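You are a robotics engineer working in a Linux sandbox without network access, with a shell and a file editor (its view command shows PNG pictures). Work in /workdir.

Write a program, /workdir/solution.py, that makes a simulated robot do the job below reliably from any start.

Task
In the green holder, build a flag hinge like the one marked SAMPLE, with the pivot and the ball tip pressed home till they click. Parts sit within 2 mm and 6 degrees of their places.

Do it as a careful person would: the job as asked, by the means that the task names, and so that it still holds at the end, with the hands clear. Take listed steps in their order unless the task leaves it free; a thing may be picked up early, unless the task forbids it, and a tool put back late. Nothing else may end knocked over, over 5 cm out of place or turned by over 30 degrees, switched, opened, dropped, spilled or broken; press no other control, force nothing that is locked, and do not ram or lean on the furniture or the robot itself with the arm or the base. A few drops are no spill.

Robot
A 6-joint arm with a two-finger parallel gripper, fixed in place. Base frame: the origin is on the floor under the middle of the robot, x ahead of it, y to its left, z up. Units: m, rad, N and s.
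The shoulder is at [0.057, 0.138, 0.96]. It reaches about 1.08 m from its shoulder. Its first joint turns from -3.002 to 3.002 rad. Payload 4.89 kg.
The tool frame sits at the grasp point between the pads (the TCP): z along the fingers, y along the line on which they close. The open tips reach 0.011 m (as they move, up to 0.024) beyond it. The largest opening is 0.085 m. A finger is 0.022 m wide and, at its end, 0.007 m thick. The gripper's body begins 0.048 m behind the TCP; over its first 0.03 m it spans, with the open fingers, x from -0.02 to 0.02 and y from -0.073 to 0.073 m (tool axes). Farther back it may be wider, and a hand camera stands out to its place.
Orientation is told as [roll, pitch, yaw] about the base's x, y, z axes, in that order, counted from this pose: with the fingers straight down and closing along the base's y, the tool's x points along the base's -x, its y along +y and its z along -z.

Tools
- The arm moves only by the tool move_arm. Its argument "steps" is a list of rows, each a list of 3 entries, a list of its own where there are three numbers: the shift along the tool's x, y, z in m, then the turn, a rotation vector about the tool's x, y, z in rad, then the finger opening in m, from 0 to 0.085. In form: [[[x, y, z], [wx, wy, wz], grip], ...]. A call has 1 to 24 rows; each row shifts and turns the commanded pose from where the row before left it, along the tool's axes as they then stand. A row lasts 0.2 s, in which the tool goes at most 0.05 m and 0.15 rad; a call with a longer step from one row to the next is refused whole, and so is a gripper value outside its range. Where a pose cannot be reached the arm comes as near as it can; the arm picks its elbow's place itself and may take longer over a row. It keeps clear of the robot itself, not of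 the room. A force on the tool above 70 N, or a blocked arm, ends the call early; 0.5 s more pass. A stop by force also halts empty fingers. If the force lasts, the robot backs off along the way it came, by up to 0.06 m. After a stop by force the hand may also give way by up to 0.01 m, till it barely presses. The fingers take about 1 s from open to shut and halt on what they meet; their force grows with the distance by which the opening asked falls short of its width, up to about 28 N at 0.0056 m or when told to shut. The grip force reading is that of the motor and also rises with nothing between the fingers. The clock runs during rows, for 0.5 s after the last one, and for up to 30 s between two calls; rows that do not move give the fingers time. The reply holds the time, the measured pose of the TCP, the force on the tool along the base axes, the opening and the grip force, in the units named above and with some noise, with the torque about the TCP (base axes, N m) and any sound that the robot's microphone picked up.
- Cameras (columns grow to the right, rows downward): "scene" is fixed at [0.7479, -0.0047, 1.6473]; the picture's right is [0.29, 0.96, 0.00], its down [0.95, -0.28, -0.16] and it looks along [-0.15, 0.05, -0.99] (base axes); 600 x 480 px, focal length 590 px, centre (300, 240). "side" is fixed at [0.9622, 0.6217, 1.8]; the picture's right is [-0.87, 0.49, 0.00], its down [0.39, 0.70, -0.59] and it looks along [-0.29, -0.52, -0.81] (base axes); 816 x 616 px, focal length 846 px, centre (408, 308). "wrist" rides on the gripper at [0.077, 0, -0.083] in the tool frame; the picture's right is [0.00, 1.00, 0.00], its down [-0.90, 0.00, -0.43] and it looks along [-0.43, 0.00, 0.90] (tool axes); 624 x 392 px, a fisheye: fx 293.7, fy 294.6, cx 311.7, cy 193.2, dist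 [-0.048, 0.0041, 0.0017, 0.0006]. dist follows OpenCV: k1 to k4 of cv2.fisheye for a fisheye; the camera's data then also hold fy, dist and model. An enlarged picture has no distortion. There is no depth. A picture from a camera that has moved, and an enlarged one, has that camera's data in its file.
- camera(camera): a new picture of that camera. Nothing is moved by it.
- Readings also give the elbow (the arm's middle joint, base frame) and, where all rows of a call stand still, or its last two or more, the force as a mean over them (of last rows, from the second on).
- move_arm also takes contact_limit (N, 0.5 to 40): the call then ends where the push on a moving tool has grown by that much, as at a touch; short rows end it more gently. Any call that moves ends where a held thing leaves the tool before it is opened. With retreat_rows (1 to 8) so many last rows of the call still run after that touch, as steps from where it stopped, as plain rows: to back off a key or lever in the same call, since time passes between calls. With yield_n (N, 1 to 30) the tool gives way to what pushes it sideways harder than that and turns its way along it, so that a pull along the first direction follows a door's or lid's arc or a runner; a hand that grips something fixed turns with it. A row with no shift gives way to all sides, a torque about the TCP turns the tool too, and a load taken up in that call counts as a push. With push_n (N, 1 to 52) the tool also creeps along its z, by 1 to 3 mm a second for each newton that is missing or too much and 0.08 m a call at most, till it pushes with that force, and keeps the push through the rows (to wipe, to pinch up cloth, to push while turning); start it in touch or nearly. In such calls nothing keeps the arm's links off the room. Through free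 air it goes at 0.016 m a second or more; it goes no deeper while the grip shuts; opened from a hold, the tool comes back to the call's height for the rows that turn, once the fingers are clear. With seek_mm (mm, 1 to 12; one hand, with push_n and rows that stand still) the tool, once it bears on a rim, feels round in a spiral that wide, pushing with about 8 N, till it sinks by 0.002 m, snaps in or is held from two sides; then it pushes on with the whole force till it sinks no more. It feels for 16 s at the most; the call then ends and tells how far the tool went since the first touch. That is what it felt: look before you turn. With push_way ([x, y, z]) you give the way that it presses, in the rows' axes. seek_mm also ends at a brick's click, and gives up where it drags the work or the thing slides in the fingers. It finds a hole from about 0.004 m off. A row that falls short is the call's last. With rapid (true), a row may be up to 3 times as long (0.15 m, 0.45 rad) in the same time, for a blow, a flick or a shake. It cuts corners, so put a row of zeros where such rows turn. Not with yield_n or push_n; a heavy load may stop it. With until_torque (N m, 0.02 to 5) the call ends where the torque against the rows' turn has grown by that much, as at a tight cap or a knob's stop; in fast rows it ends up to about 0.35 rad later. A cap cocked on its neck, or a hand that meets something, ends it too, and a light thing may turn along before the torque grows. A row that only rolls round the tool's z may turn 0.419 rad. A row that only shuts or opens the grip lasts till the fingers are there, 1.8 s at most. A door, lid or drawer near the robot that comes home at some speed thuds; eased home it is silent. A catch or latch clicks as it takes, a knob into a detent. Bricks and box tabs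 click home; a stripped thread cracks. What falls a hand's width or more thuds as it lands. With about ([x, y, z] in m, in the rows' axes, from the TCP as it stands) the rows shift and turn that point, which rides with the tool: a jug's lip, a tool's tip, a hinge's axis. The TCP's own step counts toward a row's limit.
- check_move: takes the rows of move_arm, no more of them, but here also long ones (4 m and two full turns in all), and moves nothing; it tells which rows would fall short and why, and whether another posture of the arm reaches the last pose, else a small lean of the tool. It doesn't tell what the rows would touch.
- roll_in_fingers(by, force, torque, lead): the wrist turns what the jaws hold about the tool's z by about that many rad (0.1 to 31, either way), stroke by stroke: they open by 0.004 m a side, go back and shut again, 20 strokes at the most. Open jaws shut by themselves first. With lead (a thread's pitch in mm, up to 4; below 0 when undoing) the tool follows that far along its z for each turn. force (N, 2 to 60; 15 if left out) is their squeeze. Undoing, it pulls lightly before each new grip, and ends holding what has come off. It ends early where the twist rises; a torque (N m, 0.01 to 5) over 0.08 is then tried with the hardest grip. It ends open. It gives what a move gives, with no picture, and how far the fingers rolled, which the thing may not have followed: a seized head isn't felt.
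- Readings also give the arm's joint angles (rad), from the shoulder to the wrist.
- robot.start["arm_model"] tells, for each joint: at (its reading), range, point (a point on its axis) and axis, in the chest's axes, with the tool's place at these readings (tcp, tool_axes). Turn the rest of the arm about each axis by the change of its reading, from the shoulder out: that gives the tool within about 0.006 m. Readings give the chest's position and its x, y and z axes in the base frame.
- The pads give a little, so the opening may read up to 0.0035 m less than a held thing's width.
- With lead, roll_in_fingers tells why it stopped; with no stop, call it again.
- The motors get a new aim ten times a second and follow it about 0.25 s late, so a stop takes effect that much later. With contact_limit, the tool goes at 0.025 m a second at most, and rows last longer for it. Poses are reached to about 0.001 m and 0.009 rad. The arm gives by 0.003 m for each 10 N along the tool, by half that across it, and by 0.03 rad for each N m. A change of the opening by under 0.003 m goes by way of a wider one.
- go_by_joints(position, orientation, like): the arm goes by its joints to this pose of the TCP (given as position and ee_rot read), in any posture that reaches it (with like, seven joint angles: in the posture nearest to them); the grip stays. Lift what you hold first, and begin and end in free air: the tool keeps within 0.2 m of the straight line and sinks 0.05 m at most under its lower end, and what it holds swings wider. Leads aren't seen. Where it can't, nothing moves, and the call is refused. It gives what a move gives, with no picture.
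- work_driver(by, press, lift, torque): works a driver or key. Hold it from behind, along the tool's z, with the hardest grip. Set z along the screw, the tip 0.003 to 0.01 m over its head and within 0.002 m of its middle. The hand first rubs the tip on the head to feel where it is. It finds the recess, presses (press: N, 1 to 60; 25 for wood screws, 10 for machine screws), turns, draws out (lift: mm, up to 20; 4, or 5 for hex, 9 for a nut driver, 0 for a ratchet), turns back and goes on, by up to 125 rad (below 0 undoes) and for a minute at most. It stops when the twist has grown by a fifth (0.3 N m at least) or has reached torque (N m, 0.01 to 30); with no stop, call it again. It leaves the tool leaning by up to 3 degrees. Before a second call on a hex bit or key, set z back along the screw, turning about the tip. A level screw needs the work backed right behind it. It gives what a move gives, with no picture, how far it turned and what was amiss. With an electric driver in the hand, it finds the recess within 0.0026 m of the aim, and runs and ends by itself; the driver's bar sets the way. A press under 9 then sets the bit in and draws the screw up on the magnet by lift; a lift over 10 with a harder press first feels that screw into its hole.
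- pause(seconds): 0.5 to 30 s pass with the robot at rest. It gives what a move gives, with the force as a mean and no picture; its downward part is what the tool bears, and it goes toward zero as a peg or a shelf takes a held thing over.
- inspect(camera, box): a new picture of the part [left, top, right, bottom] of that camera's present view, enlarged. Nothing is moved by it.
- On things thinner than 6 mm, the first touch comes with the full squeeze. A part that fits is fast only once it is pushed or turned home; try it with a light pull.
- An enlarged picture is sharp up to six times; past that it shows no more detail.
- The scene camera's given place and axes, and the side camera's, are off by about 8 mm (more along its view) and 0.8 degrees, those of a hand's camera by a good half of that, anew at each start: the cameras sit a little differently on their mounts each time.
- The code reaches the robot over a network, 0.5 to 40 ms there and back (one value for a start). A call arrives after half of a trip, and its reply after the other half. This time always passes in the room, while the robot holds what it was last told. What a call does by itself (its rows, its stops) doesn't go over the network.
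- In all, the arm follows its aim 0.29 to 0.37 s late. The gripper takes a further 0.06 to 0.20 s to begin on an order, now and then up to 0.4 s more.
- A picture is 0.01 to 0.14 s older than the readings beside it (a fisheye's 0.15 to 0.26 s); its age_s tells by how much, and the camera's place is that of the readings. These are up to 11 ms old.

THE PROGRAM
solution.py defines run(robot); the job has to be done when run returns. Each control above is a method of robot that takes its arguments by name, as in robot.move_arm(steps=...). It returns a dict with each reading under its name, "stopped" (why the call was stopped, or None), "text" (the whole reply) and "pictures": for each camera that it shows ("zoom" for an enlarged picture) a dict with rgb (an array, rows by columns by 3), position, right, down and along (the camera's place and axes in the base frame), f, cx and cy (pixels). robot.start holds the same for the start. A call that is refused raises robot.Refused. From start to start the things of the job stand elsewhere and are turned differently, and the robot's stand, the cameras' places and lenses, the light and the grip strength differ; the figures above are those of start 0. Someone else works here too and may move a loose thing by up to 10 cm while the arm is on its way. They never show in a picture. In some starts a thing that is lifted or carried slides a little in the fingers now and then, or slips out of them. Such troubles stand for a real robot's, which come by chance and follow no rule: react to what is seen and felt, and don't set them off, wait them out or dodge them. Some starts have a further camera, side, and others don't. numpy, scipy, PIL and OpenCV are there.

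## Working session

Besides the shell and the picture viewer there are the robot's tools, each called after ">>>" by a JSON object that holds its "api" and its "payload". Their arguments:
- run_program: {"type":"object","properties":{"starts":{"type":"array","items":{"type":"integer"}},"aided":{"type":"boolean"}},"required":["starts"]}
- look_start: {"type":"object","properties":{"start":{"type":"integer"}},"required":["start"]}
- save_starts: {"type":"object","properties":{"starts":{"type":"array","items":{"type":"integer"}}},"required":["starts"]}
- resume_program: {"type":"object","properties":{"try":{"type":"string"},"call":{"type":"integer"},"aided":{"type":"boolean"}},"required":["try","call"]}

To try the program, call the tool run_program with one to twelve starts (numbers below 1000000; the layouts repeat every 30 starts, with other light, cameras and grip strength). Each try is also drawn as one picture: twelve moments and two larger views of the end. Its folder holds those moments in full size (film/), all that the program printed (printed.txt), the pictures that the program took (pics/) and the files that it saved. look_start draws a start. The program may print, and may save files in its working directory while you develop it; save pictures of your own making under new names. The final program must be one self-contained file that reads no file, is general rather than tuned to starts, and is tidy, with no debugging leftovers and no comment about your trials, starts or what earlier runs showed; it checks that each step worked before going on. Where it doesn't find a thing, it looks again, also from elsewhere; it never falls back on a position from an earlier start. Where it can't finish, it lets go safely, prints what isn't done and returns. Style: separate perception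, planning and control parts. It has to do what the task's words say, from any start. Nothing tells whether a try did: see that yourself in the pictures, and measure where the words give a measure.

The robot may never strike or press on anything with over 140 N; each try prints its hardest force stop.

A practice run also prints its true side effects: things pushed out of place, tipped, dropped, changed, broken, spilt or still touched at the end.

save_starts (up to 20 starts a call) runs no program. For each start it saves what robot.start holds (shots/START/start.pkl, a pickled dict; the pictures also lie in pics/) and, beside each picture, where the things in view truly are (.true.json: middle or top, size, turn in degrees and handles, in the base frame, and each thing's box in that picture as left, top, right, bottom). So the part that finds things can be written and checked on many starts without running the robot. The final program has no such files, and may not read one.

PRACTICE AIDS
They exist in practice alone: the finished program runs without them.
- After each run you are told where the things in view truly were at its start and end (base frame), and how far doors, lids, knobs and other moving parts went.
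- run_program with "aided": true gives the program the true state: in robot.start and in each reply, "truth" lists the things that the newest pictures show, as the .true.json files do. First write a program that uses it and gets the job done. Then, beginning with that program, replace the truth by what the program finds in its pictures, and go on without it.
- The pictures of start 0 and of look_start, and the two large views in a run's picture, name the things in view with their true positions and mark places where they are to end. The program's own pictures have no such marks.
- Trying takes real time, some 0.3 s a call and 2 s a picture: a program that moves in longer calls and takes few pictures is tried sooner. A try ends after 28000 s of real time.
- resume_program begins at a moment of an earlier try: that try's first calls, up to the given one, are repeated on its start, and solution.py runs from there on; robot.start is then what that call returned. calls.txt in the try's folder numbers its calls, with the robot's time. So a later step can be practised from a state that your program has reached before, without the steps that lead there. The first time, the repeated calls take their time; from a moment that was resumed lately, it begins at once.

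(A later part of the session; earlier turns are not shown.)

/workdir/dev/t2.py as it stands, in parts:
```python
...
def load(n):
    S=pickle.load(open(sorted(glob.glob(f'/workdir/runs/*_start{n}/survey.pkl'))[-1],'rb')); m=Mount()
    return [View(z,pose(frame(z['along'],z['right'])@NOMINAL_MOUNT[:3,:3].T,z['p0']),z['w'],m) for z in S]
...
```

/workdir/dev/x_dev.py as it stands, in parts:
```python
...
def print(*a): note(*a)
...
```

```bash
cd /workdir/dev; cat s06_job.py
```

```text
# ======================================================================================
# The job
# ======================================================================================

USUAL_BENCH = 0.75      # where the search for the bench top begins
PATIENCE = 12           # how many mishaps with one part it takes to give up
SWEEPS = ((0.83, 0.38), (0.72, 0.38), (0.87, 0.3))     # distance from the robot, height of the hand
LEAF_TOLERANCE = np.radians(2.5)


class Job:
    """Keeps track of what stands where, and builds the hinge part by part."""

    def __init__(self, robot):
        self.arm = Arm(robot)
        self.eyes = Eyes(robot, self.arm)
        self.height = USUAL_BENCH
        self.holder = None
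        self.fixtures = []      # the holder and the sample
        self.loose = []         # boards, and parts that are not built in yet
        self.built = []         # the hinge so far, from the bottom up
        self.held = None        # the part in the hand, in the tool frame,
        self.gripped = 0.0      # and the opening at which it was taken
        self.taken = False      # whether the next part has been in the hand,
        self.felt = False       # and whether it was felt to go into its place
        self.surveys = 0
        self.first_views = []   # the bench when it was first looked over,
        self.first_found = []   # and the loose things on it then
        self.searched = []      # where close looks were taken since a part was last picked up

    def things(self, without=None):
        return [body for body in (*self.fixtures, *self.loose, *self.built) if body is not without]

    def room(self, without=None):
        return Room(self.height, self.things(without))

    def go(self, tool):
        opening = self.arm.opening if self.held else self.arm.order
        self.arm.travel(plan_way(self.room(), self.arm.aim, tool, opening, self.held))

    def rise_to(self, height):
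        """Lifts the hand, with what it holds, to a height above the bench."""
        self.arm.rise(self.height + height - lowest(self.arm.tool, self.arm.opening, self.held))

    def look_at(self, point, radius, yaw, lean):
        self.go(plan_view(self.room(), point, yaw, 0.22, lean, floor=0.125))
        return self.eyes.look(point, radius)

    # ---- finding things ----

    def overview(self, bearing, distance, height):
        """A view of the bench from above, at a bearing and a distance from the robot."""
        point = distance * level(bearing) + self.height * EZ
        self.go(aimed(point - 0.07 * level(bearing) + height * EZ, bearing))
        return self.eyes.look(point, 0.225)

    def find_holder(self, distance, height):
        """Sweeps the bench from above until the holder is found."""
        views = []
        for bearing in (0, -0.25, 0.25, 0.5, -0.5, 0.75, -0.75, 1.0, -1.0, 1.25, -1.25):
            views.append(self.overview(bearing, distance, height))
            layers = Layers(views[-3:], 0.85 * level(bearing) + self.height * EZ, 0.35)
            holder = surest(borne_out(views, layers.guesses(HOLDER, 3), [], 0.4))
            if holder and len(views) > 1:
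                return holder
        raise Trouble("the green holder was not found")

    def calibrate(self, holder):
        """Measures the holder and the camera's mount from several sides."""
        out, room = heading(holder.at), Room(self.height, [])
        views, holders = [], []
        for yaw, lean, aside in ((0, -0.3, 0), (0, 0.3, 0.25), (1.3, 0, -0.3), (2.4, -0.2, 0.2),
                                 (-1.3, 0, 0.3), (-2.4, -0.2, -0.2)):
            self.go(plan_view(room, holder.middle, out + yaw, 0.3, lean, aside, floor=0.18))
            view = self.eyes.look(holder.middle, 0.07)
            guess = best_shift([view], holder, lattice((0.02, 0.02, 0.008), 1.3 * MM, view.eye[:3, :3]))
            seen = fit([view], guess, Doubt(0.01, 0.03))
            if seen.quality > 0.45:
                views.append(view)
                holders.append(seen)
        if len(views) < 4:
            raise Trouble("the holder could not be measured")
        self.holder = calibrate(views, holders, self.eyes.mount)
        self.height = self.holder.at[2] - HOLDER_FLOOR * MM
        self.fixtures = [self.holder]

    def missing(self):
        """The shapes that should be lying about and have not been found, the plainest first."""
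        order = [PARTS_BOARD, PEG_BOARD, LONG, SHORT, PIVOT, RACE, WASHER, TIP]
        shapes = [PARTS_BOARD, PEG_BOARD, *(shape for shape, _ in HINGE[len(self.built):])]
        for body in self.loose:
            shapes.remove(body.shape)
        return sorted(shapes, key=order.index)

    def look_closer(self, hint):
        """The part that is near a hint, in whatever pose close views from three sides show it."""
        self.searched.append(hint.middle)
        centre, half = np.array([*hint.middle[:2], self.height]), hint.radius + 0.035
        views, others = [], self.things()
        for side in (-0.9, 0, 0.9):
            with contextlib.suppress(NoWay):
                views.append(self.look_at(hint.middle, half, heading(centre) + side, -0.1))
        if len(views) < 2:
            return None
        guesses = Layers(views, centre, half, self.first_views).poses(hint.shape, 12, others)
        found = surest(borne_out(views, guesses, others, 0.35, self.first_views))
        found = found and find_again(views, found, others)
        if found is None or found.skin()[:, 2].min() < self.height - 3.5 * MM:
            return None
        return found if found.shape not in SMALL or found.quality > 0.62 else None

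    def promise(self, hint):
        """How much a hint is worth a close look; less for each that was taken there before."""
        looks = sum(np.linalg.norm(hint.middle - spot) < 0.03 for spot in self.searched)
        return hint.quality - 0.06 * looks

    def find(self, shape, views, layers):
        """A missing thing: at its usual place, at its first one, or wherever else it shows."""
        others, enough = self.things(), 0.55 if shape in ROUND else 0.42
        usual = [place for board in self.loose if board.shape is PARTS_BOARD
                 for place in places_on(views, board, shape, others)]
        found = surest(borne_out(views, usual, others, 0.5))
        if found:
            return found
        first = [body for body in self.first_found if body.shape is shape]
        guesses = layers.guesses(shape, 8, others)
        elsewhere = 0.7 if first and shape in PARTS else enough
        found = surest(borne_out(views, first, others, enough + 0.1)
                       + borne_out(views, guesses, others, elsewhere, self.first_views))
        if shape is PIVOT and usual:    # it may be caught askew in the mouth of its socket
            with contextlib.suppress(NoWay):
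                found = found or self.look_over(usual[0])
        for hint in sorted(guesses, key=self.promise, reverse=True)[:2 if shape in PARTS else 0]:
            found = found or self.look_closer(hint)
        return found

    def search(self, views):
        """Adds the missing things that the views show."""
        centre = self.holder.at - 0.06 * level(heading(self.holder.at)) - HOLDER_FLOOR * MM * EZ
        layers = Layers(views, centre, np.abs(self.holder.pose[:2, :2]) @ [0.58, 0.3], self.first_views)
        if len(self.fixtures) == 1 and not self.first_views:
            sample = surest(borne_out(views, layers.guesses(SAMPLE, 6), self.fixtures, 0.4))
            self.fixtures += [sample] if sample else []
        for shape in self.missing():
            found = self.find(shape, views, layers)
            self.loose += [found] if found else []

    def take_stock(self):
        """Looks over the bench until the boards and the loose parts are all found."""
        out, views = heading(self.holder.at), []
        for distance, height in SWEEPS:
            self.surveys += 1
            bearings = out + np.array([-0.56, -0.33, -0.11, 0.11, 0.33]) + 0.11 * (self.surveys % 2 == 0)
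            if heading(self.arm.tool[:3, 3]) > out:
                bearings = bearings[::-1]
            views += [self.overview(bearing, distance, height) for bearing in bearings]
            self.search(views)
            if not self.missing():
                if not self.first_views:
                    self.first_views = views[:5]
                    self.first_found = [Body(body.shape, body.pose) for body in self.loose]
                return

    # ---- checking the hinge ----

    def next_seat(self):
        return seat_of(self.holder, *HINGE[len(self.built)])

    def count_in(self, seat):
        self.built.append(seat)
        self.taken = self.felt = False

    def look_over(self, seat):
        """The part that is at or over a seat, in two slanted views; else None."""
        out = heading(self.holder.pose[:3, 1] * np.sign(self.holder.pose[:3, 1] @ self.holder.at))
        sides = (0.7, -0.7) if self.arm.tool[:3, 1] @ level(out) < 0 else (-0.7, 0.7)
        point = seat.middle + 0.02 * EZ
        views = [self.look_at(point, seat.radius + 0.04, out + side, -0.25) for side in sides]
        others = [body for body in self.things()
                  if body.shape is not seat.shape or gap(body.pose, seat.pose)[0] > 0]
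        return find_over(views, seat, others)

    def has_clicked(self):
        """Whether one snap joint more has been heard to take than the hinge has so far."""
        return self.arm.clicks > sum(body.shape in PRESSED for body in self.built)

    def review(self):
        """Looks whether the next part is in the hinge, and presses it home if it needs that.

        A part that is caught over its seat counts as loose again.
        """
        seat = self.next_seat()
        seen = self.look_over(seat)
        done = seen and is_over(seen, seat, 3 * MM)
        if seat.shape in PRESSED:
            if seen and is_over(seen, seat, 8 * MM) and not self.has_clicked():
                self.press_home(seen)
                seen = self.look_over(seat)
            done = self.has_clicked() or (seen and is_over(seen, seat, 2 * MM))
        if done:
            self.count_in(seat)
        elif seen:
            self.loose.append(seen)
            self.felt = False

    def true_up(self):
        """Sees to it that the long wing's leaf lies opposite the short one."""
        index = [shape for shape, _ in HINGE].index(LONG)
        seat = seat_of(self.holder, *HINGE[index])
        for _ in range(4):
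            seen = self.look_over(seat)
            if seen is None:
                raise Trouble("the long wing is not seen in the hinge")
            if angle_between(seen.pose[:3, 0], seat.pose[:3, 0]) < LEAF_TOLERANCE:
                self.built[index] = seat
                return
            self.built[index] = Body(LONG, pose(frame(EZ, seen.pose[:3, 0]), seat.at))
            self.swing(self.built[index], seat)
            self.built[index] = seat
        raise Trouble("the long wing does not stay opposite the short one")

    # ---- picking up ----

    def check_surroundings(self, view):
        """Follows small shifts of the loose things in a view; larger ones call for a new survey."""
        for body in self.loose:
            skin = body.skin()
            if np.mean(view.inside(view.project(skin)) & view.unhidden(skin, ())) > 0.7:
                seen = find_again([view], body, self.things(without=body))
                if seen is None:
                    raise Trouble(f"the {body.shape.name} is not where it was")
                if np.hypot(*(seen.middle - body.middle)[:2]) > 2.5 * MM:
                    body.pose = shifted(seen.pose, (body.middle - seen.middle) * EZ)

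    def locate(self, part, views):
        """Adds a close view of a part to the views, and measures the part in them."""
        views.append(self.eyes.look(part.middle, part.radius + 0.008))
        others = self.things(without=part)
        seen = find_again(views, part, others)
        if seen is None or rated(views[-1:], seen, others).evidence < -20:
            seen = find_again(views[-1:], part, others)
        if seen is None:
            raise Trouble(f"the {part.shape.name} is not where it was")
        sunk = self.room(part).floor(seen.at) - seen.at[2] if is_flat(seen) else 0
        part.pose = shifted(seen.pose, max(sunk, 0) * EZ)

    def stand_off(self, part, grasp, clear):
        """Brings the hand over a part, with the fingers out of the camera's way if there is room."""
        tool, wide = standoff(part, grasp, clear), min(grasp.opening + 0.02, WIDEST)
        self.arm.order = wide if self.room().admits(tool, wide, 3 * MM) else grasp.opening
        self.go(tool)

    def approach(self, part, goal):
        """Comes up to a part, measures it on the way, and returns a grasp and a place for it."""
        grasp, place = plan_handling(self.room(part), self.holder, part, goal, self.arm.aim)
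        planned_for, views = part.pose, []
        self.stand_off(part, grasp, 0.08)
        self.check_surroundings(self.eyes.look(part.middle, 0.1))
        self.locate(part, views)
        distance, angle = gap(part.pose, planned_for)
        if grasp.snug or distance > 4 * MM or angle > 0.15:
            grasp, place = plan_handling(self.room(part), self.holder, part, goal, self.arm.aim)
        self.stand_off(part, grasp, 0.012)
        self.locate(part, views)
        return grasp, place

    def pick_up(self, part, grasp):
        """Takes hold of a part and lifts it off whatever it sits on."""
        self.arm.order = grasp.opening
        higher = max(self.room(part).top(part.middle) - part.skin()[:, 2].max(), 0)
        tool, before = part.pose @ grasp.tool, standoff(part, grasp, higher + 0.004)
        self.arm.move(before)
        tips = finger_reach(grasp.opening) * EZ
        self.arm.align(tips, carry(before, tips), (0.45 if grasp.snug else 0.7) * MM)
        length, beyond = (tool[:3, 3] - self.arm.tool[:3, 3]) @ tool[:3, 2], 2.5 * MM * grasp.snug
        if self.arm.creep(tool[:3, 2], length + beyond, 5) - beyond > 2 * MM:
            raise Trouble(f"the fingers met something beside the {part.shape.name}")
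        self.arm.grip(0)
        self.taken = True
        fits = grasp.rough or -4 * MM < self.arm.opening - grasp.width < 2.5 * MM
        if not (fits and self.arm.holds_something):
            raise Trouble(f"the fingers missed the {part.shape.name}")
        self.loose = [body for body in self.loose if body is not part]
        self.held, self.gripped = part.within(inverse(self.arm.tool)), self.arm.opening
        self.searched = []
        self.arm.shift(max(self.room().top(part.at) + 0.012 - part.at[2], 0.035) * EZ, 0.01)

    # ---- setting down ----

    def check_grip(self):
        """Lets the held part down on the spot if it has slid so far that a thinner piece is gripped."""
        if self.arm.opening < self.gripped - 2 * MM:
            name = self.held.shape.name
            self.let_down()
            raise Trouble(f"the {name} has slid in the fingers")

    def measure_held(self):
        self.check_grip()
        body = self.held.within(self.arm.tool)
        seen = find_held(self.eyes.look(body.middle, body.radius + 0.02), self.held)
        if seen is None:
            raise Trouble(f"the {body.shape.name} is not seen in the fingers")
        self.held = seen

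    def line_up(self, place, offset, measured):
        """Brings the held part to just over a place; returns the pose that it is to take there."""
        shape, opening = self.held.shape, self.arm.opening + 0.01
        for attempt in range(5):
            _, target = plan_placing(self.room(), self.held, opening, place, self.arm.aim)
            if target is None:
                break
            rise = place.entry - Body(shape, target).skin()[:, 2].min()
            hover = shifted(target, (rise + HOVER) * EZ) @ inverse(self.held.pose)
            distance, angle = gap(self.arm.tool, hover)
            if (measured or attempt) and distance < 0.012 and angle < 0.12:
                over = shifted(target, (rise + 0.004) * EZ + offset)
                self.arm.move(over @ inverse(self.held.pose))
                self.arm.align(self.held.at, over[:3, 3], (0.35 if shape is SHORT else 0.5) * MM)
                return target
            self.go(hover)
            self.measure_held()
        raise Trouble(f"there is no way to set the {shape.name} down")

    def set_down(self, place):
        """Lowers the held part until it is at its place, and lifts it for a new try if it catches."""
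        shape = self.held.shape
        for attempt, nudge in enumerate((0, 0, 1.2, -1.2, 2.2, -2.2)):
            offset = nudge * MM * unit(self.arm.tool[:3, 0] * [1, 1, 0])
            if shape is SHORT:
                offset = (nudge / 3 - 0.6) * MM * self.holder.pose[:3, 0]
            target = self.line_up(place, offset, measured=attempt > 0)
            start = self.arm.tool[2, 3]
            length = start - letting_go(self.held, target, self.arm.opening + 0.01)[2, 3]
            beyond = 0 if shape in RINGS else 4 * MM
            left = self.arm.creep(-EZ, length + beyond, 5) - beyond
            if left < (8 if shape in PRESSED else 2) * MM:
                return Body(shape, target)
            self.arm.shift((start + HOVER - 0.004 - self.arm.tool[2, 3]) * EZ, 0.01)
            self.measure_held()
        raise Trouble(f"the {shape.name} does not go into its place")

    def press(self, forces):
        """Pushes down, ever harder, until a little after the click or until the fingers slide on."""
        start = self.arm.tool[2, 3]
        for force in forces:
            clicked = self.has_clicked()
            self.arm.push(-EZ, force, 6)
            if clicked or self.arm.tool[2, 3] < start - 9 * MM:
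                break
        self.arm.push(-EZ, 2, 4)

    def press_home(self, part):
        """Presses on top of a part in the hinge with the shut fingers."""
        top = np.array([*self.holder.at[:2], part.skin()[:, 2].max()])
        tips = finger_reach(0) * EZ
        self.arm.order = 0
        self.go(aimed(top + 0.025 * EZ + tips, heading(top)))
        self.arm.align(tips, top + 0.015 * EZ, 0.6 * MM)
        if self.arm.creep(-EZ, self.arm.tool[2, 3] - tips[2] - top[2] + 4 * MM, 5) > MM:
            self.press((10, 15, 20, 25, 30, 30))
        self.arm.rise(0.03)
        self.arm.grip(0.03)

    def swing(self, wing, seat):
        """Takes the long wing's leaf between the fingers and turns it about the pivot to its seat."""
        grip = min((aimed(LEAF_GRIP * MM + finger_reach(0) * EZ, yaw) for yaw in (0, np.pi)),
                   key=lambda tool: abs(roll(seat.pose @ tool)))
        self.arm.order = 0.024
        self.go(shifted(wing.pose @ grip, 0.05 * EZ))
        if self.arm.creep(-EZ, 0.05, 5) > 3 * MM:
            raise Trouble("the fingers met something beside the long wing's leaf")
        self.arm.grip(0.006)
        self.arm.travel([[between(wing.pose, seat.pose, share) @ grip for share in np.linspace(0, 1, 12)]])
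        self.arm.grip(0.016)
        self.arm.shift(0.05 * EZ)

    def release(self, body):
        """Opens the fingers a little and draws them up until they are clear of the part."""
        self.arm.grip(self.arm.opening + 0.01)
        self.held = None
        top = max(body.skin()[:, 2].max(), self.room().top(body.at))
        self.arm.shift(max(top + 0.012 - lowest(self.arm.tool, self.arm.opening), 0.02) * EZ)

    def let_down(self):
        """Lowers the held part, however it hangs, until it rests on something, and lets it go."""
        self.arm.creep(-EZ, lowest(self.arm.tool, self.arm.opening) - self.height, 3)
        self.release(self.held.within(self.arm.tool))

    def put_aside(self):
        """Lets the held part down on a free spot of the bench."""
        body, room = self.held.within(self.arm.tool), self.room()
        spot = place_on_bench(room, self.holder, body.shape, [body.pose[:3, :3]], body.middle, anyhow=True)
        _, target = plan_placing(room, self.held, self.arm.opening + 0.01, spot, self.arm.aim)
        if target is not None:
            self.go(shifted(target, HOVER * EZ) @ inverse(self.held.pose))
        self.let_down()

    def add_next(self):
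        """Takes the next part to the hinge, or to a spot from which it can be taken there."""
        seat = self.next_seat()
        if self.felt and seat.shape in self.missing():
            self.count_in(seat)     # it went in, and it is nowhere else
            return
        parts = [body for body in self.loose if body.shape is seat.shape]
        if not parts:
            raise Trouble(f"the {seat.shape.name} was not found")
        part, goal = max(parts, key=lambda body: body.at[2]), place_in_hinge(seat, self.holder.at[2])
        grasp, place = self.approach(part, goal)
        self.pick_up(part, grasp)
        if grasp.rough:
            self.put_aside()
            raise Trouble(f"the {seat.shape.name} had to be fetched into the open first")
        self.check_grip()
        placed = self.set_down(place)
        self.felt = place is goal
        if self.felt and seat.shape in PRESSED:
            self.press((8, 12, 15, 15))
        self.release(placed)
        if place is not goal:
            self.loose.append(placed)
            return
        self.review()
        if self.felt:
            raise Trouble(f"the {seat.shape.name} is not seen in the hinge")

    # ---- the whole ----

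    def clear_hand(self):
        """Sets down what the hand still holds, opens it, and draws it up out of the way."""
        if self.held and self.arm.holds_something:
            try:
                self.arm.rise(0.02)
                self.put_aside()
            except Trouble:
                self.arm.creep(-EZ, lowest(self.arm.tool, self.arm.opening) - self.height, 3)
        self.held = None
        self.arm.grip(max(self.arm.opening + 0.01, 0.03))
        self.rise_to(0.14)

    def take_bearings(self, attempt):
        """Frees the hand and finds out where everything is now."""
        self.clear_hand()
        self.loose = []
        if self.holder is None:
            self.arm.grip(WIDEST)
            self.calibrate(self.find_holder(*SWEEPS[attempt % len(SWEEPS)]))
        elif self.taken:
            self.review()
        if len(self.built) < len(HINGE):
            self.take_stock()

    def build(self):
        for _ in range(3 * len(HINGE)):
            if len(self.built) == len(HINGE):
                self.true_up()
                return
            self.add_next()
        raise Trouble("the parts do not stay in their places")

    def do(self):
        """Builds the hinge, looking anew after each mishap; returns whether it is finished."""
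        mishaps = []        # how many parts were built in at each
        while mishaps.count(len(self.built)) < PATIENCE:
            try:
                self.take_bearings(len(mishaps))
                self.build()
                return True
            except Trouble as trouble:
                print(f"Mishap: {trouble}.")
                mishaps.append(len(self.built))
        return False

    def withdraw(self):
        try:
            self.clear_hand()
            self.rise_to(0.25)
        except Trouble as trouble:
            print(f"The hand could not be drawn back: {trouble}.")


def run(robot):
    job = Job(robot)
    try:
        finished = job.do()
    finally:
        job.withdraw()
    if finished:
        print("The hinge is built.")
    else:
        left = [shape.name for shape, _ in HINGE[len(job.built):]]
        print(f"Not done: fitting the {', '.join(left)}." if left else "Not done: truing up the long wing.")
```

```bash
cd /workdir/dev; cat s03_find.py; cat /tmp/p1.py; cat /tmp/s1.py
```

```text
# ======================================================================================
# Perception: searching the bench
# ======================================================================================

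CELL = 2 * MM
REACH = 1.03            # how far from the robot a part can be taken from the bench


class Layers:
    """The level edges that several views show, laid onto level planes round a point.

    An edge gathers the votes of all views only on the plane at its true height. The edges that
    earlier views show too are left out.
    """

    def __init__(self, views, centre, half, earlier=()):
        self.height = centre[2]
        self.corner = centre[:2] - half
        self.size = np.round(2 * np.asarray(half) / CELL * np.ones(2)).astype(int)
        self.plans = [self._plan(view) for view in views]
        self.earlier = [self._plan(view) for view in earlier]
        self.layers = {}

    def _plan(self, view):
        """The view's edge maps as if all that it shows lay on the lowest plane."""
        square = np.array([[0, 0], [200, 0], [200, 200], [0, 200]], np.float32)
        foot = view.eye[:3, 3] + view.eye[:3, 2] * (self.height - view.eye[2, 3]) / view.eye[2, 2]
        start = foot[:2] - 0.4
        places = np.column_stack([foot[:2] + (square - 100) * MM, [self.height] * 4])
        warp = cv2.getPerspectiveTransform(square + 300, view.project(places).astype(np.float32))
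        smooth = cv2.GaussianBlur(view.rgb, (0, 0), max(0.01, 0.4 * (view.scale(foot) * MM - 1)))
        flags = cv2.WARP_INVERSE_MAP | cv2.INTER_LINEAR
        picture = cv2.warpPerspective(smooth, warp, (800, 800), flags=flags, borderMode=cv2.BORDER_REPLICATE)
        grid = np.stack([*np.meshgrid(*(start[:, None] + (np.arange(100) * 8 + 3.5) * MM)),
                         np.full((100, 100), self.height)], -1).reshape(-1, 3)
        valid = view.inside(view.project(grid), 6) & view.unhidden(grid, ())
        valid = np.kron(valid.reshape(100, 100), np.ones((8, 8), np.uint8))
        maps = edge_maps(picture, 3.5, valid > 0) * valid
        return view.eye[:3, 3], start, np.dstack([*maps, valid])

    def layer(self, step):
        """Votes by edge direction on the plane so many cells above the lowest."""
        if step not in self.layers:
            votes = self._votes(self.plans, step)
            if self.earlier:
                votes -= 0.8 * np.clip(self._votes(self.earlier, step), 0, np.maximum(votes, 0))
            votes = np.moveaxis(votes / 2, 2, 0).astype(np.int8)
            self.layers[step] = np.pad(votes, ((0, 0), (64, 64), (64, 64)))
        return self.layers[step]

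    def _votes(self, plans, step):
        total = np.zeros((*self.size[::-1], BINS + 1), np.float32)
        for eye, start, plan in plans:
            spread = (eye[2] - self.height) / (eye[2] - self.height - step * CELL)
            offset = (eye[:2] + spread * (self.corner - eye[:2]) - start) / MM
            warp = np.column_stack([np.eye(2) * spread * CELL / MM, offset])
            total += cv2.warpAffine(plan, warp, tuple(self.size), flags=cv2.WARP_INVERSE_MAP)
        votes = total[..., :BINS] - 0.6 * total[..., :BINS].mean(axis=2, keepdims=True)
        return votes / (total[..., BINS:] + 0.3)

    def scores(self, body):
        """For each cell, the best score and yaw of the body when it is moved there and turned."""
        eye = carry(inverse(body.pose), body.middle + 0.5 * EZ)
        points, tangents = body.shape.outline(eye)
        keep = (np.abs(tangents @ body.pose[2, :3]) < 0.45) & ~body.shape.hides(points, eye, 1.1 * MM)
        pick = np.flatnonzero(keep)[np.linspace(0, keep.sum() - 1, 70).astype(int)]
        points, tangents = carry(body.pose, points[pick]), tangents[pick] @ body.pose[:3, :3].T
        layers = [self.layer(round(z / CELL)) for z in points[:, 2]]
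        is_round = body.shape in ROUND and tilt(body.pose) < 0.1
        count = 1 if is_round else int(2 * np.pi * np.hypot(*points.T[:2]).max() / (4.5 * MM))
        best, yaws = np.zeros(self.size[::-1], np.int16), np.zeros(self.size[::-1], np.float32)
        width, depth = self.size
        for yaw in np.arange(count) * 2 * np.pi / count:
            cells = np.round(points @ turn(yaw * EZ).T[:, :2] / CELL).astype(int) + 64
            bins = direction_bin(tangents @ turn((yaw + np.pi / 2) * EZ).T)
            total = np.zeros_like(best)
            for layer, k, (x, y) in zip(layers, bins, cells):
                total += layer[k, y:y + depth, x:x + width]
            yaws[total > best] = yaw
            np.maximum(best, total, out=best)
        return best / np.float32(127 * len(points)), yaws

    def guesses(self, shape, count, others=()):
        """The likeliest places of a shape that the other things leave free: standing, and lying."""
        found = []
        for lying in (False, True):
            stances = [body for body in resting(shape) if (abs(body.pose[2, 2]) < 0.7) == lying]
            if stances:
                found += first_free(self._peaks(stances), count, others)
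        return found

    def poses(self, shape, count, others):
        """The likeliest poses of a part that may lie or lean in any way."""
        found = []
        for stance in resting(shape) + leaning(shape):
            scores, yaws = self.scores(stance)
            found.append(self._placed(stance, scores, yaws, *np.unravel_index(scores.argmax(), scores.shape)))
        return first_free(sorted(found, key=lambda body: -body.quality), count, others)

    def _peaks(self, stances):
        scores, yaws = (np.array(part) for part in zip(*map(self.scores, stances)))
        top = scores.max(axis=0)
        peaks = np.argwhere((top == ndimage.maximum_filter(top, 7)) & (top > 0.1))
        for y, x in sorted(peaks, key=lambda cell: -top[tuple(cell)])[:80]:
            k = scores[:, y, x].argmax()
            yield self._placed(stances[k], scores[k], yaws[k], y, x)

    def _placed(self, stance, scores, yaws, y, x):
        place = pose(turn(yaws[y, x] * EZ), [*(self.corner + np.array([x, y]) * CELL), self.height])
        return Body(stance.shape, place @ stance.pose, scores[y, x])


def first_free(guesses, count, others):
    """The first few guesses that are clear of the other things and, if parts, within reach."""
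    free = (guess for guess in guesses if not overlaps(guess, others, 4 * MM)
            and (guess.shape not in PARTS or np.hypot(*guess.middle[:2]) < REACH))
    return list(itertools.islice(free, count))


def rested(shape, rotation, lift=0.0):
    """The shape so turned, with its middle over the origin and its lowest point at z = lift."""
    body = Body(shape, pose(rotation))
    return Body(shape, pose(rotation, [*-body.middle[:2], lift - body.skin()[:, 2].min()]))


def resting(shape):
    """The ways in which a shape may rest on the bench or on a board, apart from its yaw."""
    upright, over = np.eye(3), turn(np.pi * EX)
    lying = [turn(side * np.pi / 2 * EX) for side in (1, -1)]
    if shape is SHORT:
        flat = [upright, over] + [turn(0.167 * EY) @ r for r in lying]
        slanted = [turn(pitch * EY) for pitch in (-0.3, -0.16, 0.16, 0.3)]
    elif shape is LONG:
        flat = [turn(0.058 * EY), turn(0.103 * EY) @ lying[0]]
        slanted = [turn(pitch * EY) for pitch in (-0.17, -0.06, 0.17, 0.28)]
    elif shape in ROUND:
        flat = [upright] + {PIVOT: lying[:1], TIP: [turn(1.66 * EX)], RACE: lying[:1], WASHER: []}[shape]
        slanted = []
    else:
        return [rested(shape, upright)]
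    return ([rested(shape, r, lift) for r in flat for lift in (0, BOARD_TOP * MM)]
            + [rested(shape, r) for r in slanted])


def leaning(shape):
    """A part in stances of all kinds, with its lowest point on the bench or on a board."""
    stances = []
    for polar in np.arange(0.25, 3.0 if shape in (SHORT, PIVOT, TIP) else 1.7, 0.25):
        count = round(22 * np.sin(polar)) if shape in WINGS else 1
        for spin in np.arange(count) * 2 * np.pi / count:
            stances += [rested(shape, turn(polar * EX) @ turn(spin * EZ), lift) for lift in (0, 8 * MM)]
    return stances


def has_colour(views, body, others):
    """Whether the body's upper side shows the colour of its material."""
    skin = body.skin()
    top = skin[skin[:, 2] > skin[:, 2].max() - 3 * MM] if body.shape in RINGS else skin[::5]
    top = top + 0.25 * (body.middle - top) * [1, 1, 0]
    colours = np.concatenate([view.colours(top, others) for view in views])
    if len(colours) < 4:
        return False
    red, green, blue = np.median(colours + 5, axis=0)
    if body.shape is HOLDER:
        return green > 1.2 * red and green > 1.03 * blue
    if body.shape in RINGS:
        return (green > 225 or min(red, green) > 1.35 * blue) == (body.shape is WASHER)
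    return True


def overlaps(body, others, depth=2.5 * MM):
    """Whether the body shares its place with one of the others."""
    skin = body.skin()
    inner = np.concatenate([skin, (skin + body.middle) / 2])
    for other in others:
        apart = np.linalg.norm(other.middle - body.middle)
        if body.shape in ROUND and other.shape in ROUND and apart < 14 * MM:
            return True
        socket = body.shape is PIVOT and other.shape is PARTS_BOARD and tilt(body.pose) < 0.2
        near = apart < other.radius + body.radius
        if near and not socket and np.mean(other.distance(inner) < -depth) > 0.06:
            return True
    return False


def best(bodies):
    return max(bodies, key=lambda body: body.evidence)


def right_way_round(views, body, others):
    """Settles which end is which, for the shapes whose ends look alike or nearly so."""
    flip = np.pi * (EZ if body.shape is PEG_BOARD else EX)
    other = rated(views, body.turned(flip, body.shape.bounds[0]), others)
    if body.shape in (SHORT, PIVOT, PEG_BOARD):
        return best([body, other])
    return other if body.shape in (LONG, *RINGS) and body.pose[2, 2] < 0 else body


def is_flat(body):
    """Whether the body is a board or a small round part that seems to stand level."""
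    return body.shape not in PARTS or (body.shape in SMALL and tilt(body.pose) < 0.15)


def refit(views, guess, others, **options):
    """Fits a body near a guess. What seems to stand level is taken to do so."""
    flat = is_flat(guess)
    if flat:
        rotation = frame(EZ, guess.pose[:3, 0])
        guess = Body(guess.shape, pose(rotation, guess.middle - rotation @ guess.shape.bounds[0]))
    doubt = Doubt((5 * MM, 5 * MM, 3 * MM), (0.004, 0.004, 0.1) if flat else 0.1)
    return fit(views, guess, doubt, others, **options)


def borne_out(views, guesses, others, enough, earlier=()):
    """The guesses that the views, unlike any earlier ones, bear out well enough once fitted."""
    found = []
    for guess in guesses:
        seen = [view for view in views if view.inside(view.project(guess.middle), -20)]
        if seen and not overlaps(guess, others, 4 * MM):
            body = refit(seen, guess, others, reaches=(4, 3, 2, 1.5))
            if (body.quality > max(enough, rated(earlier, body, others).quality + 0.22)
                    and not overlaps(body, others) and has_colour(seen, body, others)):
                found.append(right_way_round(seen, body, others))
    return found


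def surest(bodies):
    return max(bodies, key=lambda body: body.quality, default=None)


def places_on(views, board, shape, others):
    """Where the parts board may hold a part of a shape."""
    seats = RING_PEGS if shape in RINGS else [PIVOT_SOCKET] if shape is PIVOT else []
    places = [Body(shape, board.pose @ pose(None, np.array(seat) * MM)) for seat in seats]
    if shape is TIP:
        middle = Body(TIP, board.pose @ pose(None, BOARD_TOP * MM * EZ))
        shifts = lattice((0.066, 0.046, 0), 2 * MM, board.pose[:3, :3])
        for shift in shifts[np.argsort(-shift_scores(views, middle, shifts)[0])[:400]]:
            place = Body(TIP, shifted(middle.pose, shift))
            if len(places) < 5 and not overlaps(place, [*others, *places]):
                places.append(place)
    return places


SWINGS = [side * angle for angle in (0.08, 0.16, 0.25, 0.36, 0.5, 0.7) for side in (-1, 1)]


def twists(body, angles=(-0.14, -0.07, 0.07, 0.14)):
    """The body as it is and, if it is a wing, turned about its knuckle by each of the angles."""
    return [body] + [body.turned(angle * EZ, np.zeros(3)) for angle in angles if body.shape in WINGS]


def lookalikes(body):
    """Poses in which most of a wing's or the pivot's outline stays where it is."""
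    if body.shape is PIVOT:
        return [Body(PIVOT, body.pose @ pose(None, slide * MM * EZ)) for slide in np.arange(-20, 20, 0.8)]
    return twists(body, np.arange(-0.8, 0.8, 0.025))


def best_fit(views, guesses, shifts, refine, others=(), count=3):
    """The best of the guesses once they are shifted onto the edges and refined.

    A pose that looks much the same is taken instead if the views clearly speak for it.
    """
    def refined(options, shifts, count):
        slid = [best_shift(views, option, shifts, others) for option in options]
        return best(map(refine, sorted(slid, key=lambda body: -body.evidence)[:count]))

    seen = refined(guesses, shifts, count)
    if seen.shape in (*WINGS, PIVOT):
        other = refined(lookalikes(seen), np.zeros((1, 3)), 2)
        return other if other.evidence > seen.evidence + 8 else seen
    return seen


def find_again(views, body, others):
    """The body as the views show it close to where it was; None if it is not there."""
    shifts = lattice((6 * MM, 6 * MM, 0), MM)
    seen = best_fit(views, twists(body), shifts, lambda guess: refit(views, guess, others), others)
    if seen.quality < 0.45 or (seen.quality < 0.85 and not has_colour(views, seen, others)):
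        return None
    return right_way_round(views, seen, others) if body.shape in (SHORT, PIVOT) else seen


def find_held(view, held):
    """A part between the pads, in the tool frame, which may have slid or swung since last seen."""
    axes, expected = view.tool[:3, :3], held.within(view.tool)
    pads = carry(inverse(held.pose), (finger_reach(view.opening) - 6 * MM) * EZ)

    def near(guess):
        doubt = Doubt((0.8 * MM, 0.5 * MM, 4 * MM), (0.03, 0.05, 0.05), axes, pads)
        return fit([view], guess, doubt, guess=Body(held.shape, pose(guess.pose[:3, :3], expected.at)))

    def far(guess):
        return fit([view], guess, Doubt((3 * MM, 0.5 * MM, 3 * MM), 0.07, axes, pads))

    seen = best_fit([view], [expected], lattice((2 * MM, MM, 8 * MM), MM, axes), near)
    if seen.quality < 0.72:
        swung = [twist for angle in (0, *SWINGS)
                 for twist in twists(expected.turned(angle * held.pose[1, :3], pads))]
        other = best_fit([view], swung, lattice((0.024, 0, 0.024), 1.2 * MM, axes), far, count=5)
        seen = other if other.evidence > seen.evidence + 0.08 * seen.visible else seen
    return seen.within(inverse(view.tool)) if seen.quality > 0.45 else None


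def find_over(views, seat, others):
    """A part at its seat in the hinge or caught anywhere above it; None if it is not there."""
    def upright(guess):
        return fit(views, guess, Doubt((1.5 * MM, 1.5 * MM, 3 * MM), (0.02, 0.02, 0.1)), others)

    def askew(guess):
        return fit(views, guess, Doubt(3 * MM, 0.1), others)

    seen = best_fit(views, twists(seat), lattice((MM, MM, 0.04), MM) + 0.032 * EZ, upright, others)
    if seen.quality < 0.65:
        tilted = [seat.turned(angle * level(2 * np.pi * k / count), np.zeros(3))
                  for angle, count in ((0.08, 4), (0.16, 8), (0.25, 12), (0.36, 16)) for k in range(count)]
        shifts = lattice((5 * MM, 5 * MM, 0.03), 1.5 * MM) + 0.03 * EZ
        other = best_fit(views, tilted, shifts, askew, others, 5)
        seen = other if other.quality > seen.quality + 0.12 else seen
    there = seen.quality > 0.55 and seen.at[2] > seat.at[2] - 1.7 * MM and has_colour(views, seen, others)
    return seen if there else None


def is_over(part, seat, height):
    """Whether a part stands upright on the axis of its seat, less than a height above it."""
    off = part.at - seat.at
    return np.hypot(*off[:2]) < 2 * MM and off[2] < height and tilt(part.pose) < 0.1


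class Eyes:
    """Takes enlarged pictures with the wrist camera."""

    def __init__(self, robot, arm):
        self.arm, self.mount = arm, Mount()
        self.lens = robot.start["pictures"]["wrist"]

    def look(self, point, radius):
        """A view of a ball round a point, from where the arm stands."""
        ray = carry(inverse(self.arm.tool @ self.mount.pose), point)
        angle, size = angle_between(ray, EZ), np.array(self.lens["rgb"].shape[1::-1])
        bent = angle * np.polyval([*self.lens["dist"][::-1], 1], angle ** 2)
        middle = np.array([self.lens["cx"], self.lens["cy"]]) + self.lens["f"] * bent * unit(ray[:2])
        half = np.clip(self.lens["f"] * np.arctan(radius / np.linalg.norm(ray)), 52, 150)
        middle = np.clip(middle, half, size - half)
        box = [int(edge) for edge in (*(middle - half), *(middle + half))]
        picture = self.arm.call("inspect", camera="wrist", box=box)["pictures"]["zoom"]
        rotation = frame(picture["along"], picture["right"]) @ NOMINAL_MOUNT[:3, :3].T
        return View(picture, pose(rotation, self.arm.tool[:3, 3]), self.arm.opening, self.mount)
import sys; sys.path.insert(0,'/workdir/dev')
exec(open('/workdir/dev/lib.py').read())
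SH={s.name:s for s in (SHORT,LONG,WASHER,RACE,PIVOT,TIP,HOLDER,PARTS_BOARD,PEG_BOARD,SAMPLE)}
def scene(run,k=-1):
    L=open(f'/workdir/runs/{run}/log.txt').read().split('\n'); blocks=[]; cur=[]
    for l in L:
        m=re.match(r'^       ([a-z ]+) (\[.*?\]) ax (\[.*?\]) yaw (\S+) q',l)
        if m:
            z=unit(eval(m[3])); h=level(np.radians(float(m[4]))); x=np.cross(np.cross(EZ,h),z); x*=np.sign(x@h)
            cur.append(Body(SH[m[1]],pose(frame(z,x),np.array(eval(m[2]))*MM)))
        elif cur: blocks.append(cur); cur=[]
    return blocks[k]
if __name__=='__main__':
  for run,shape in (('018_start13',LONG),('018_start10',TIP)):
    B=scene(run); V,F=views_of(run); part=[b for b in B if b.shape is shape][0]
    ks=[k for k in F if k[1]==shape.name]; print(run,show(part)); 
    if shape is LONG: part.pose=F[max(ks)]
    print(part.pose)
    holder=B[0]; room=Room(holder.at[2]-0.008,[b for b in B if b is not part])
    leans = (0.25, 0.35, 0.45) if part.shape in WINGS else (0.6, 0.72, 0.84)
    g1=list(side_pinches(room, part, leans, [CORNER_HEIGHT[part.shape]]))
    length = part.shape.skin[:, 2].max() / MM
    g2=list(side_pinches(room, part, (0, -0.3, 0.3), length * np.array([0.5, 0.3, 0.7])))
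    g3=list(clasps(part)) if shape in WINGS else []
    for g in (g1,g2,g3):
        print(len(g),sum(reachable(part.pose@x.tool) for x in g),sum(np.isfinite(ease(room,part.pose@x.tool,x.opening,-0.06*(part.pose@x.tool)[:3,2],part.skin()[:,2].min()+MM)) for x in g))
    i=max(ks)[0]; sheet([draw(V[j],[part]) for j in (i-2,i-1,i)],3,name=f'/workdir/pics/{shape.name[:4]}.png',scale=.7)
exec(open('/workdir/dev/lib.py').read())
def desc(T):
    P=posture(T); w=P.point-TOOL_LENGTH*P.direction-SHOULDER
    sw=heading(w)-np.arcsin(SIDE_STEP/max(np.hypot(*w[:2]),SIDE_STEP)); side=level(sw+np.pi/2)
    return round(float(P.direction@side),2), round(float(P.direction[2]),2), round(roll(T),2), np.round(P.link,2).tolist()
rows=[]
for d in sorted(glob.glob('/workdir/runs/01[4-9]*')+glob.glob('/workdir/runs/02*')):
    try: D=pickle.load(open(d+'/views.pkl','rb'))
    except Exception as e: continue
    for i,v in enumerate(D['views']):
        rows.append((*desc(v['tool']),d.split('/')[-1],i))
rows.sort()
for r in rows[:25]+rows[-12:]: print(r)
D=pickle.load(open('/workdir/runs/024_start88/views.pkl','rb')); print(D['views'][26]['tool'])
s=pickle.load(open(sorted(glob.glob('/workdir/shots/*/start.pkl'))[0],'rb')); print(s['arm_model']); print(s['text'][:1500])
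```

```bash
cd /workdir; python - <<'E'
import pickle,glob,numpy as np
s=pickle.load(open(sorted(glob.glob('/workdir/shots/*/start.pkl'))[0],'rb')); print(s['arm_model']); print(s['text'][:1500]); print(list(s.keys()))
E
grep -n "out of reach" runs/*/log.txt | cut -c1-420 | head -20; ls runs/024_start88; grep -n "" runs/024_start88/calls.txt | sed -n 1,6p | cut -c1-300
```

```text
{'at': [0.0199, 0.03351, 0.0, 1.87309, 1.90642, 1.56853, 0.0199], 'range': [[-2.96706, 2.96706], [-1.65806, 1.95477], [0.0, 0.0], [0.03491, 2.86234], [-1.15192, 4.76475], [-2.96706, 2.96706], [-3.05433, 3.05433]], 'point': [[0.06, 0.0, 0.0], [0.0573, 0.138, 0.0], [0.0573, 0.138, 0.0], [0.0741, 0.0073, 0.4248], [0.4441, 0.0146, 0.2955], [0.4416, 0.1416, 0.2955], [0.5416, 0.1438, 0.1955]], 'axis': [[0.0, 0.0, 1.0], [-0.0199, 0.9998, 0.0], [0.0, 0.0, 0.0], [-0.0199, 0.9998, 0.0], [0.0199, -0.9998, 0.0], [-0.9998, -0.0199, 0.0003], [-0.0003, 0.0023, -1.0]], 'slides': [False, False, False, False, False, False, False], 'tcp': [0.5415, 0.1441, 0.0535], 'tool_axes': [[-1.0, 0.0, 0.0003], [0.0, 1.0, 0.0023], [-0.0003, 0.0023, -1.0]]}
clock: 0.0
position: [0.5417, 0.144, 1.0133]
ee_rot: [0.002, 0.0, 0.0]
force: [-0.7, -0.7, 0.4]
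torque: [-0.01, -0.03, 0.01]
gripper_width: 0.0855
grip_force: 0.0
joint angles: [0.019, 0.033, 0.0, 1.873, 1.906, 1.569, 0.019]
elbow: [0.0742, 0.0049, 1.3856]
chest position: [-0.0002, -0.0002, 0.9602]
chest axes: [[1.0, -0.0002, 0.0], [0.0002, 1.0, 0.0], [0.0, 0.0, 1.0]]
['stopped', 'text', 'clock', 'position', 'ee_rot', 'force', 'torque', 'gripper_width', 'grip_force', 'joint angles', 'elbow', 'chest position', 'chest axes', 'pictures', 'arm_model']
runs/024_start88/log.txt:151:   #75 t217.3 [5]  p[723.2, 119.0, 819.8] F[0.0, -0.6, -1.3] w0.0195 g24.1  {'out of reach, approached as far as the arm can': "row 1 (row 1: the arm would meet the robot's body; short by 0.02 m and 0.052 rad)"}
runs/024_start88/log.txt:155:   #77 t219.2 [5]  p[723.2, 119.0, 819.8] F[0.6, 0.7, -1.8] w0.0195 g23.7  {'out of reach, approached as far as the arm can': "row 1 (row 1: the arm would meet the robot's body; short by 0.019 m and 0.052 rad)"}
runs/024_start88/log.txt:159:   #79 t221.2 [5]  p[723.2, 119.0, 819.8] F[-0.6, -0.2, -0.4] w0.0195 g24.2  {'out of reach, approached as far as the arm can': "row 1 (row 1: the arm would meet the robot's body; short by 0.02 m and 0.052 rad)"}
runs/024_start88/log.txt:163:   #81 t223.2 [5]  p[723.2, 119.0, 819.8] F[-0.2, 0.1, -1.4] w0.0195 g23.7  {'out of reach, approached as far as the arm can': "row 1 (row 1: the arm would meet the robot's body; short by 0.02 m and 0.052 rad)"}
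runs/024_start88/log.txt:171:   #83 t224.8 [5]  p[723.4, 119.0, 826.4] F[0.7, 0.2, -1.8] w0.0195 g23.8  {'out of reach, approached as far as the arm can': "row 1 (row 1: the arm would meet the robot's body; short by 0.004 m and 0.0 rad)"}
runs/024_start88/log.txt:173:   #84 t226.0 [4]  p[722.0, 119.5, 825.4] F[1.1, 0.2, -1.2] w0.0195 g23.7  {'out of reach, approached as far as the arm can': "row 1 (row 1: the arm would meet the robot's body; short by 0.005 m and 0.0 rad)"}
runs/024_start88/log.txt:182:   #91 t244.9 [8]  p[723.6, 118.0, 827.7] F[7.5, -1.6, -9.0] w0.0387 g0.0  {'out of reach, approached as far as the arm can': "row 1 (row 1: the arm would meet the robot's body; short by 0.017 m and 0.0 rad)"}
runs/024_start88/log.txt:184:   #92 t246.2 [24]  p[724.6, 117.3, 871.3] F[10.4, -4.0, -12.5] w0.0386 g0.2  {'out of reach, approached as far as the arm can': "row 2 (row 2: the arm would meet the robot's body; short by 0.029 m and 0.0 rad)"}
runs/024_start88/log.txt:186:   #94 t247.4 [24]  p[727.7, 114.0, 878.6] F[7.7, -2.3, -9.6] w0.0391 g0.0 stopped in row 2: the arm was blocked (arm near the robot's body); the commanded pose is now the measured one {'out of reach, approached as far as the arm can': "row 1 (row 1: the arm would meet the robot's body; short by 0.005 m and 0.0 rad)", 'stopped in row 2': "the arm was blocked (arm near the robot's body); t
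runs/024_start88/log.txt:198:   #98 t253.1 [6]  p[869.1, 24.0, 890.4] F[24.4, -18.1, -3.9] w0.0288 g0.2  {'out of reach, approached as far as the arm can': 'row 1 (row 1: joint 5 at its end (1 is at the shoulder); short by 0.015 m and 0.0 rad)', 'the forearm leant on something, up to 18 N': '', 'hardest press of base, trunk or arm so far': '131 N'}
runs/024_start88/log.txt:206:   #101 t257.8 [5]  p[903.2, 21.4, 917.3] F[23.6, -13.9, 1.7] w0.0358 g0.1  {'out of reach, approached as far as the arm can': 'row 1 (row 1: joint 5 at its end (1 is at the shoulder); short by 0.011 m and 0.0 rad)', 'hardest press of base, trunk or arm so far': '277 N'}
runs/024_start88/log.txt:226:   #107 t273.4 [4]  p[974.7, -91.6, 916.4] F[17.7, -38.4, 3.2] w0.0262 g0.2  {'out of reach, approached as far as the arm can': "row 1 (row 1: the arm would meet the robot's body; short by 0.011 m and 0.035 rad)", 'hardest press of base, trunk or arm so far': '277 N'}
runs/024_start88/log.txt:240:   #112 t282.4 [4]  p[993.3, -121.9, 923.9] F[22.4, -10.0, 18.1] w0.0331 g0.1  {'out of reach, approached as far as the arm can': "row 1 (row 1: the arm would meet the robot's body; short by 0.009 m and 0.035 rad)", 'hardest press of base, trunk or arm so far': '277 N'}
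calls.txt
fault.txt
film
film.png
log.txt
pics
printed.txt
solution.py
views.pkl
1:1 1.5 s move_arm
2:2 3.0 s move_arm
3:3 5.7 s move_arm
4:4 5.7 s inspect
5:5 9.3 s move_arm
6:6 9.4 s inspect
```

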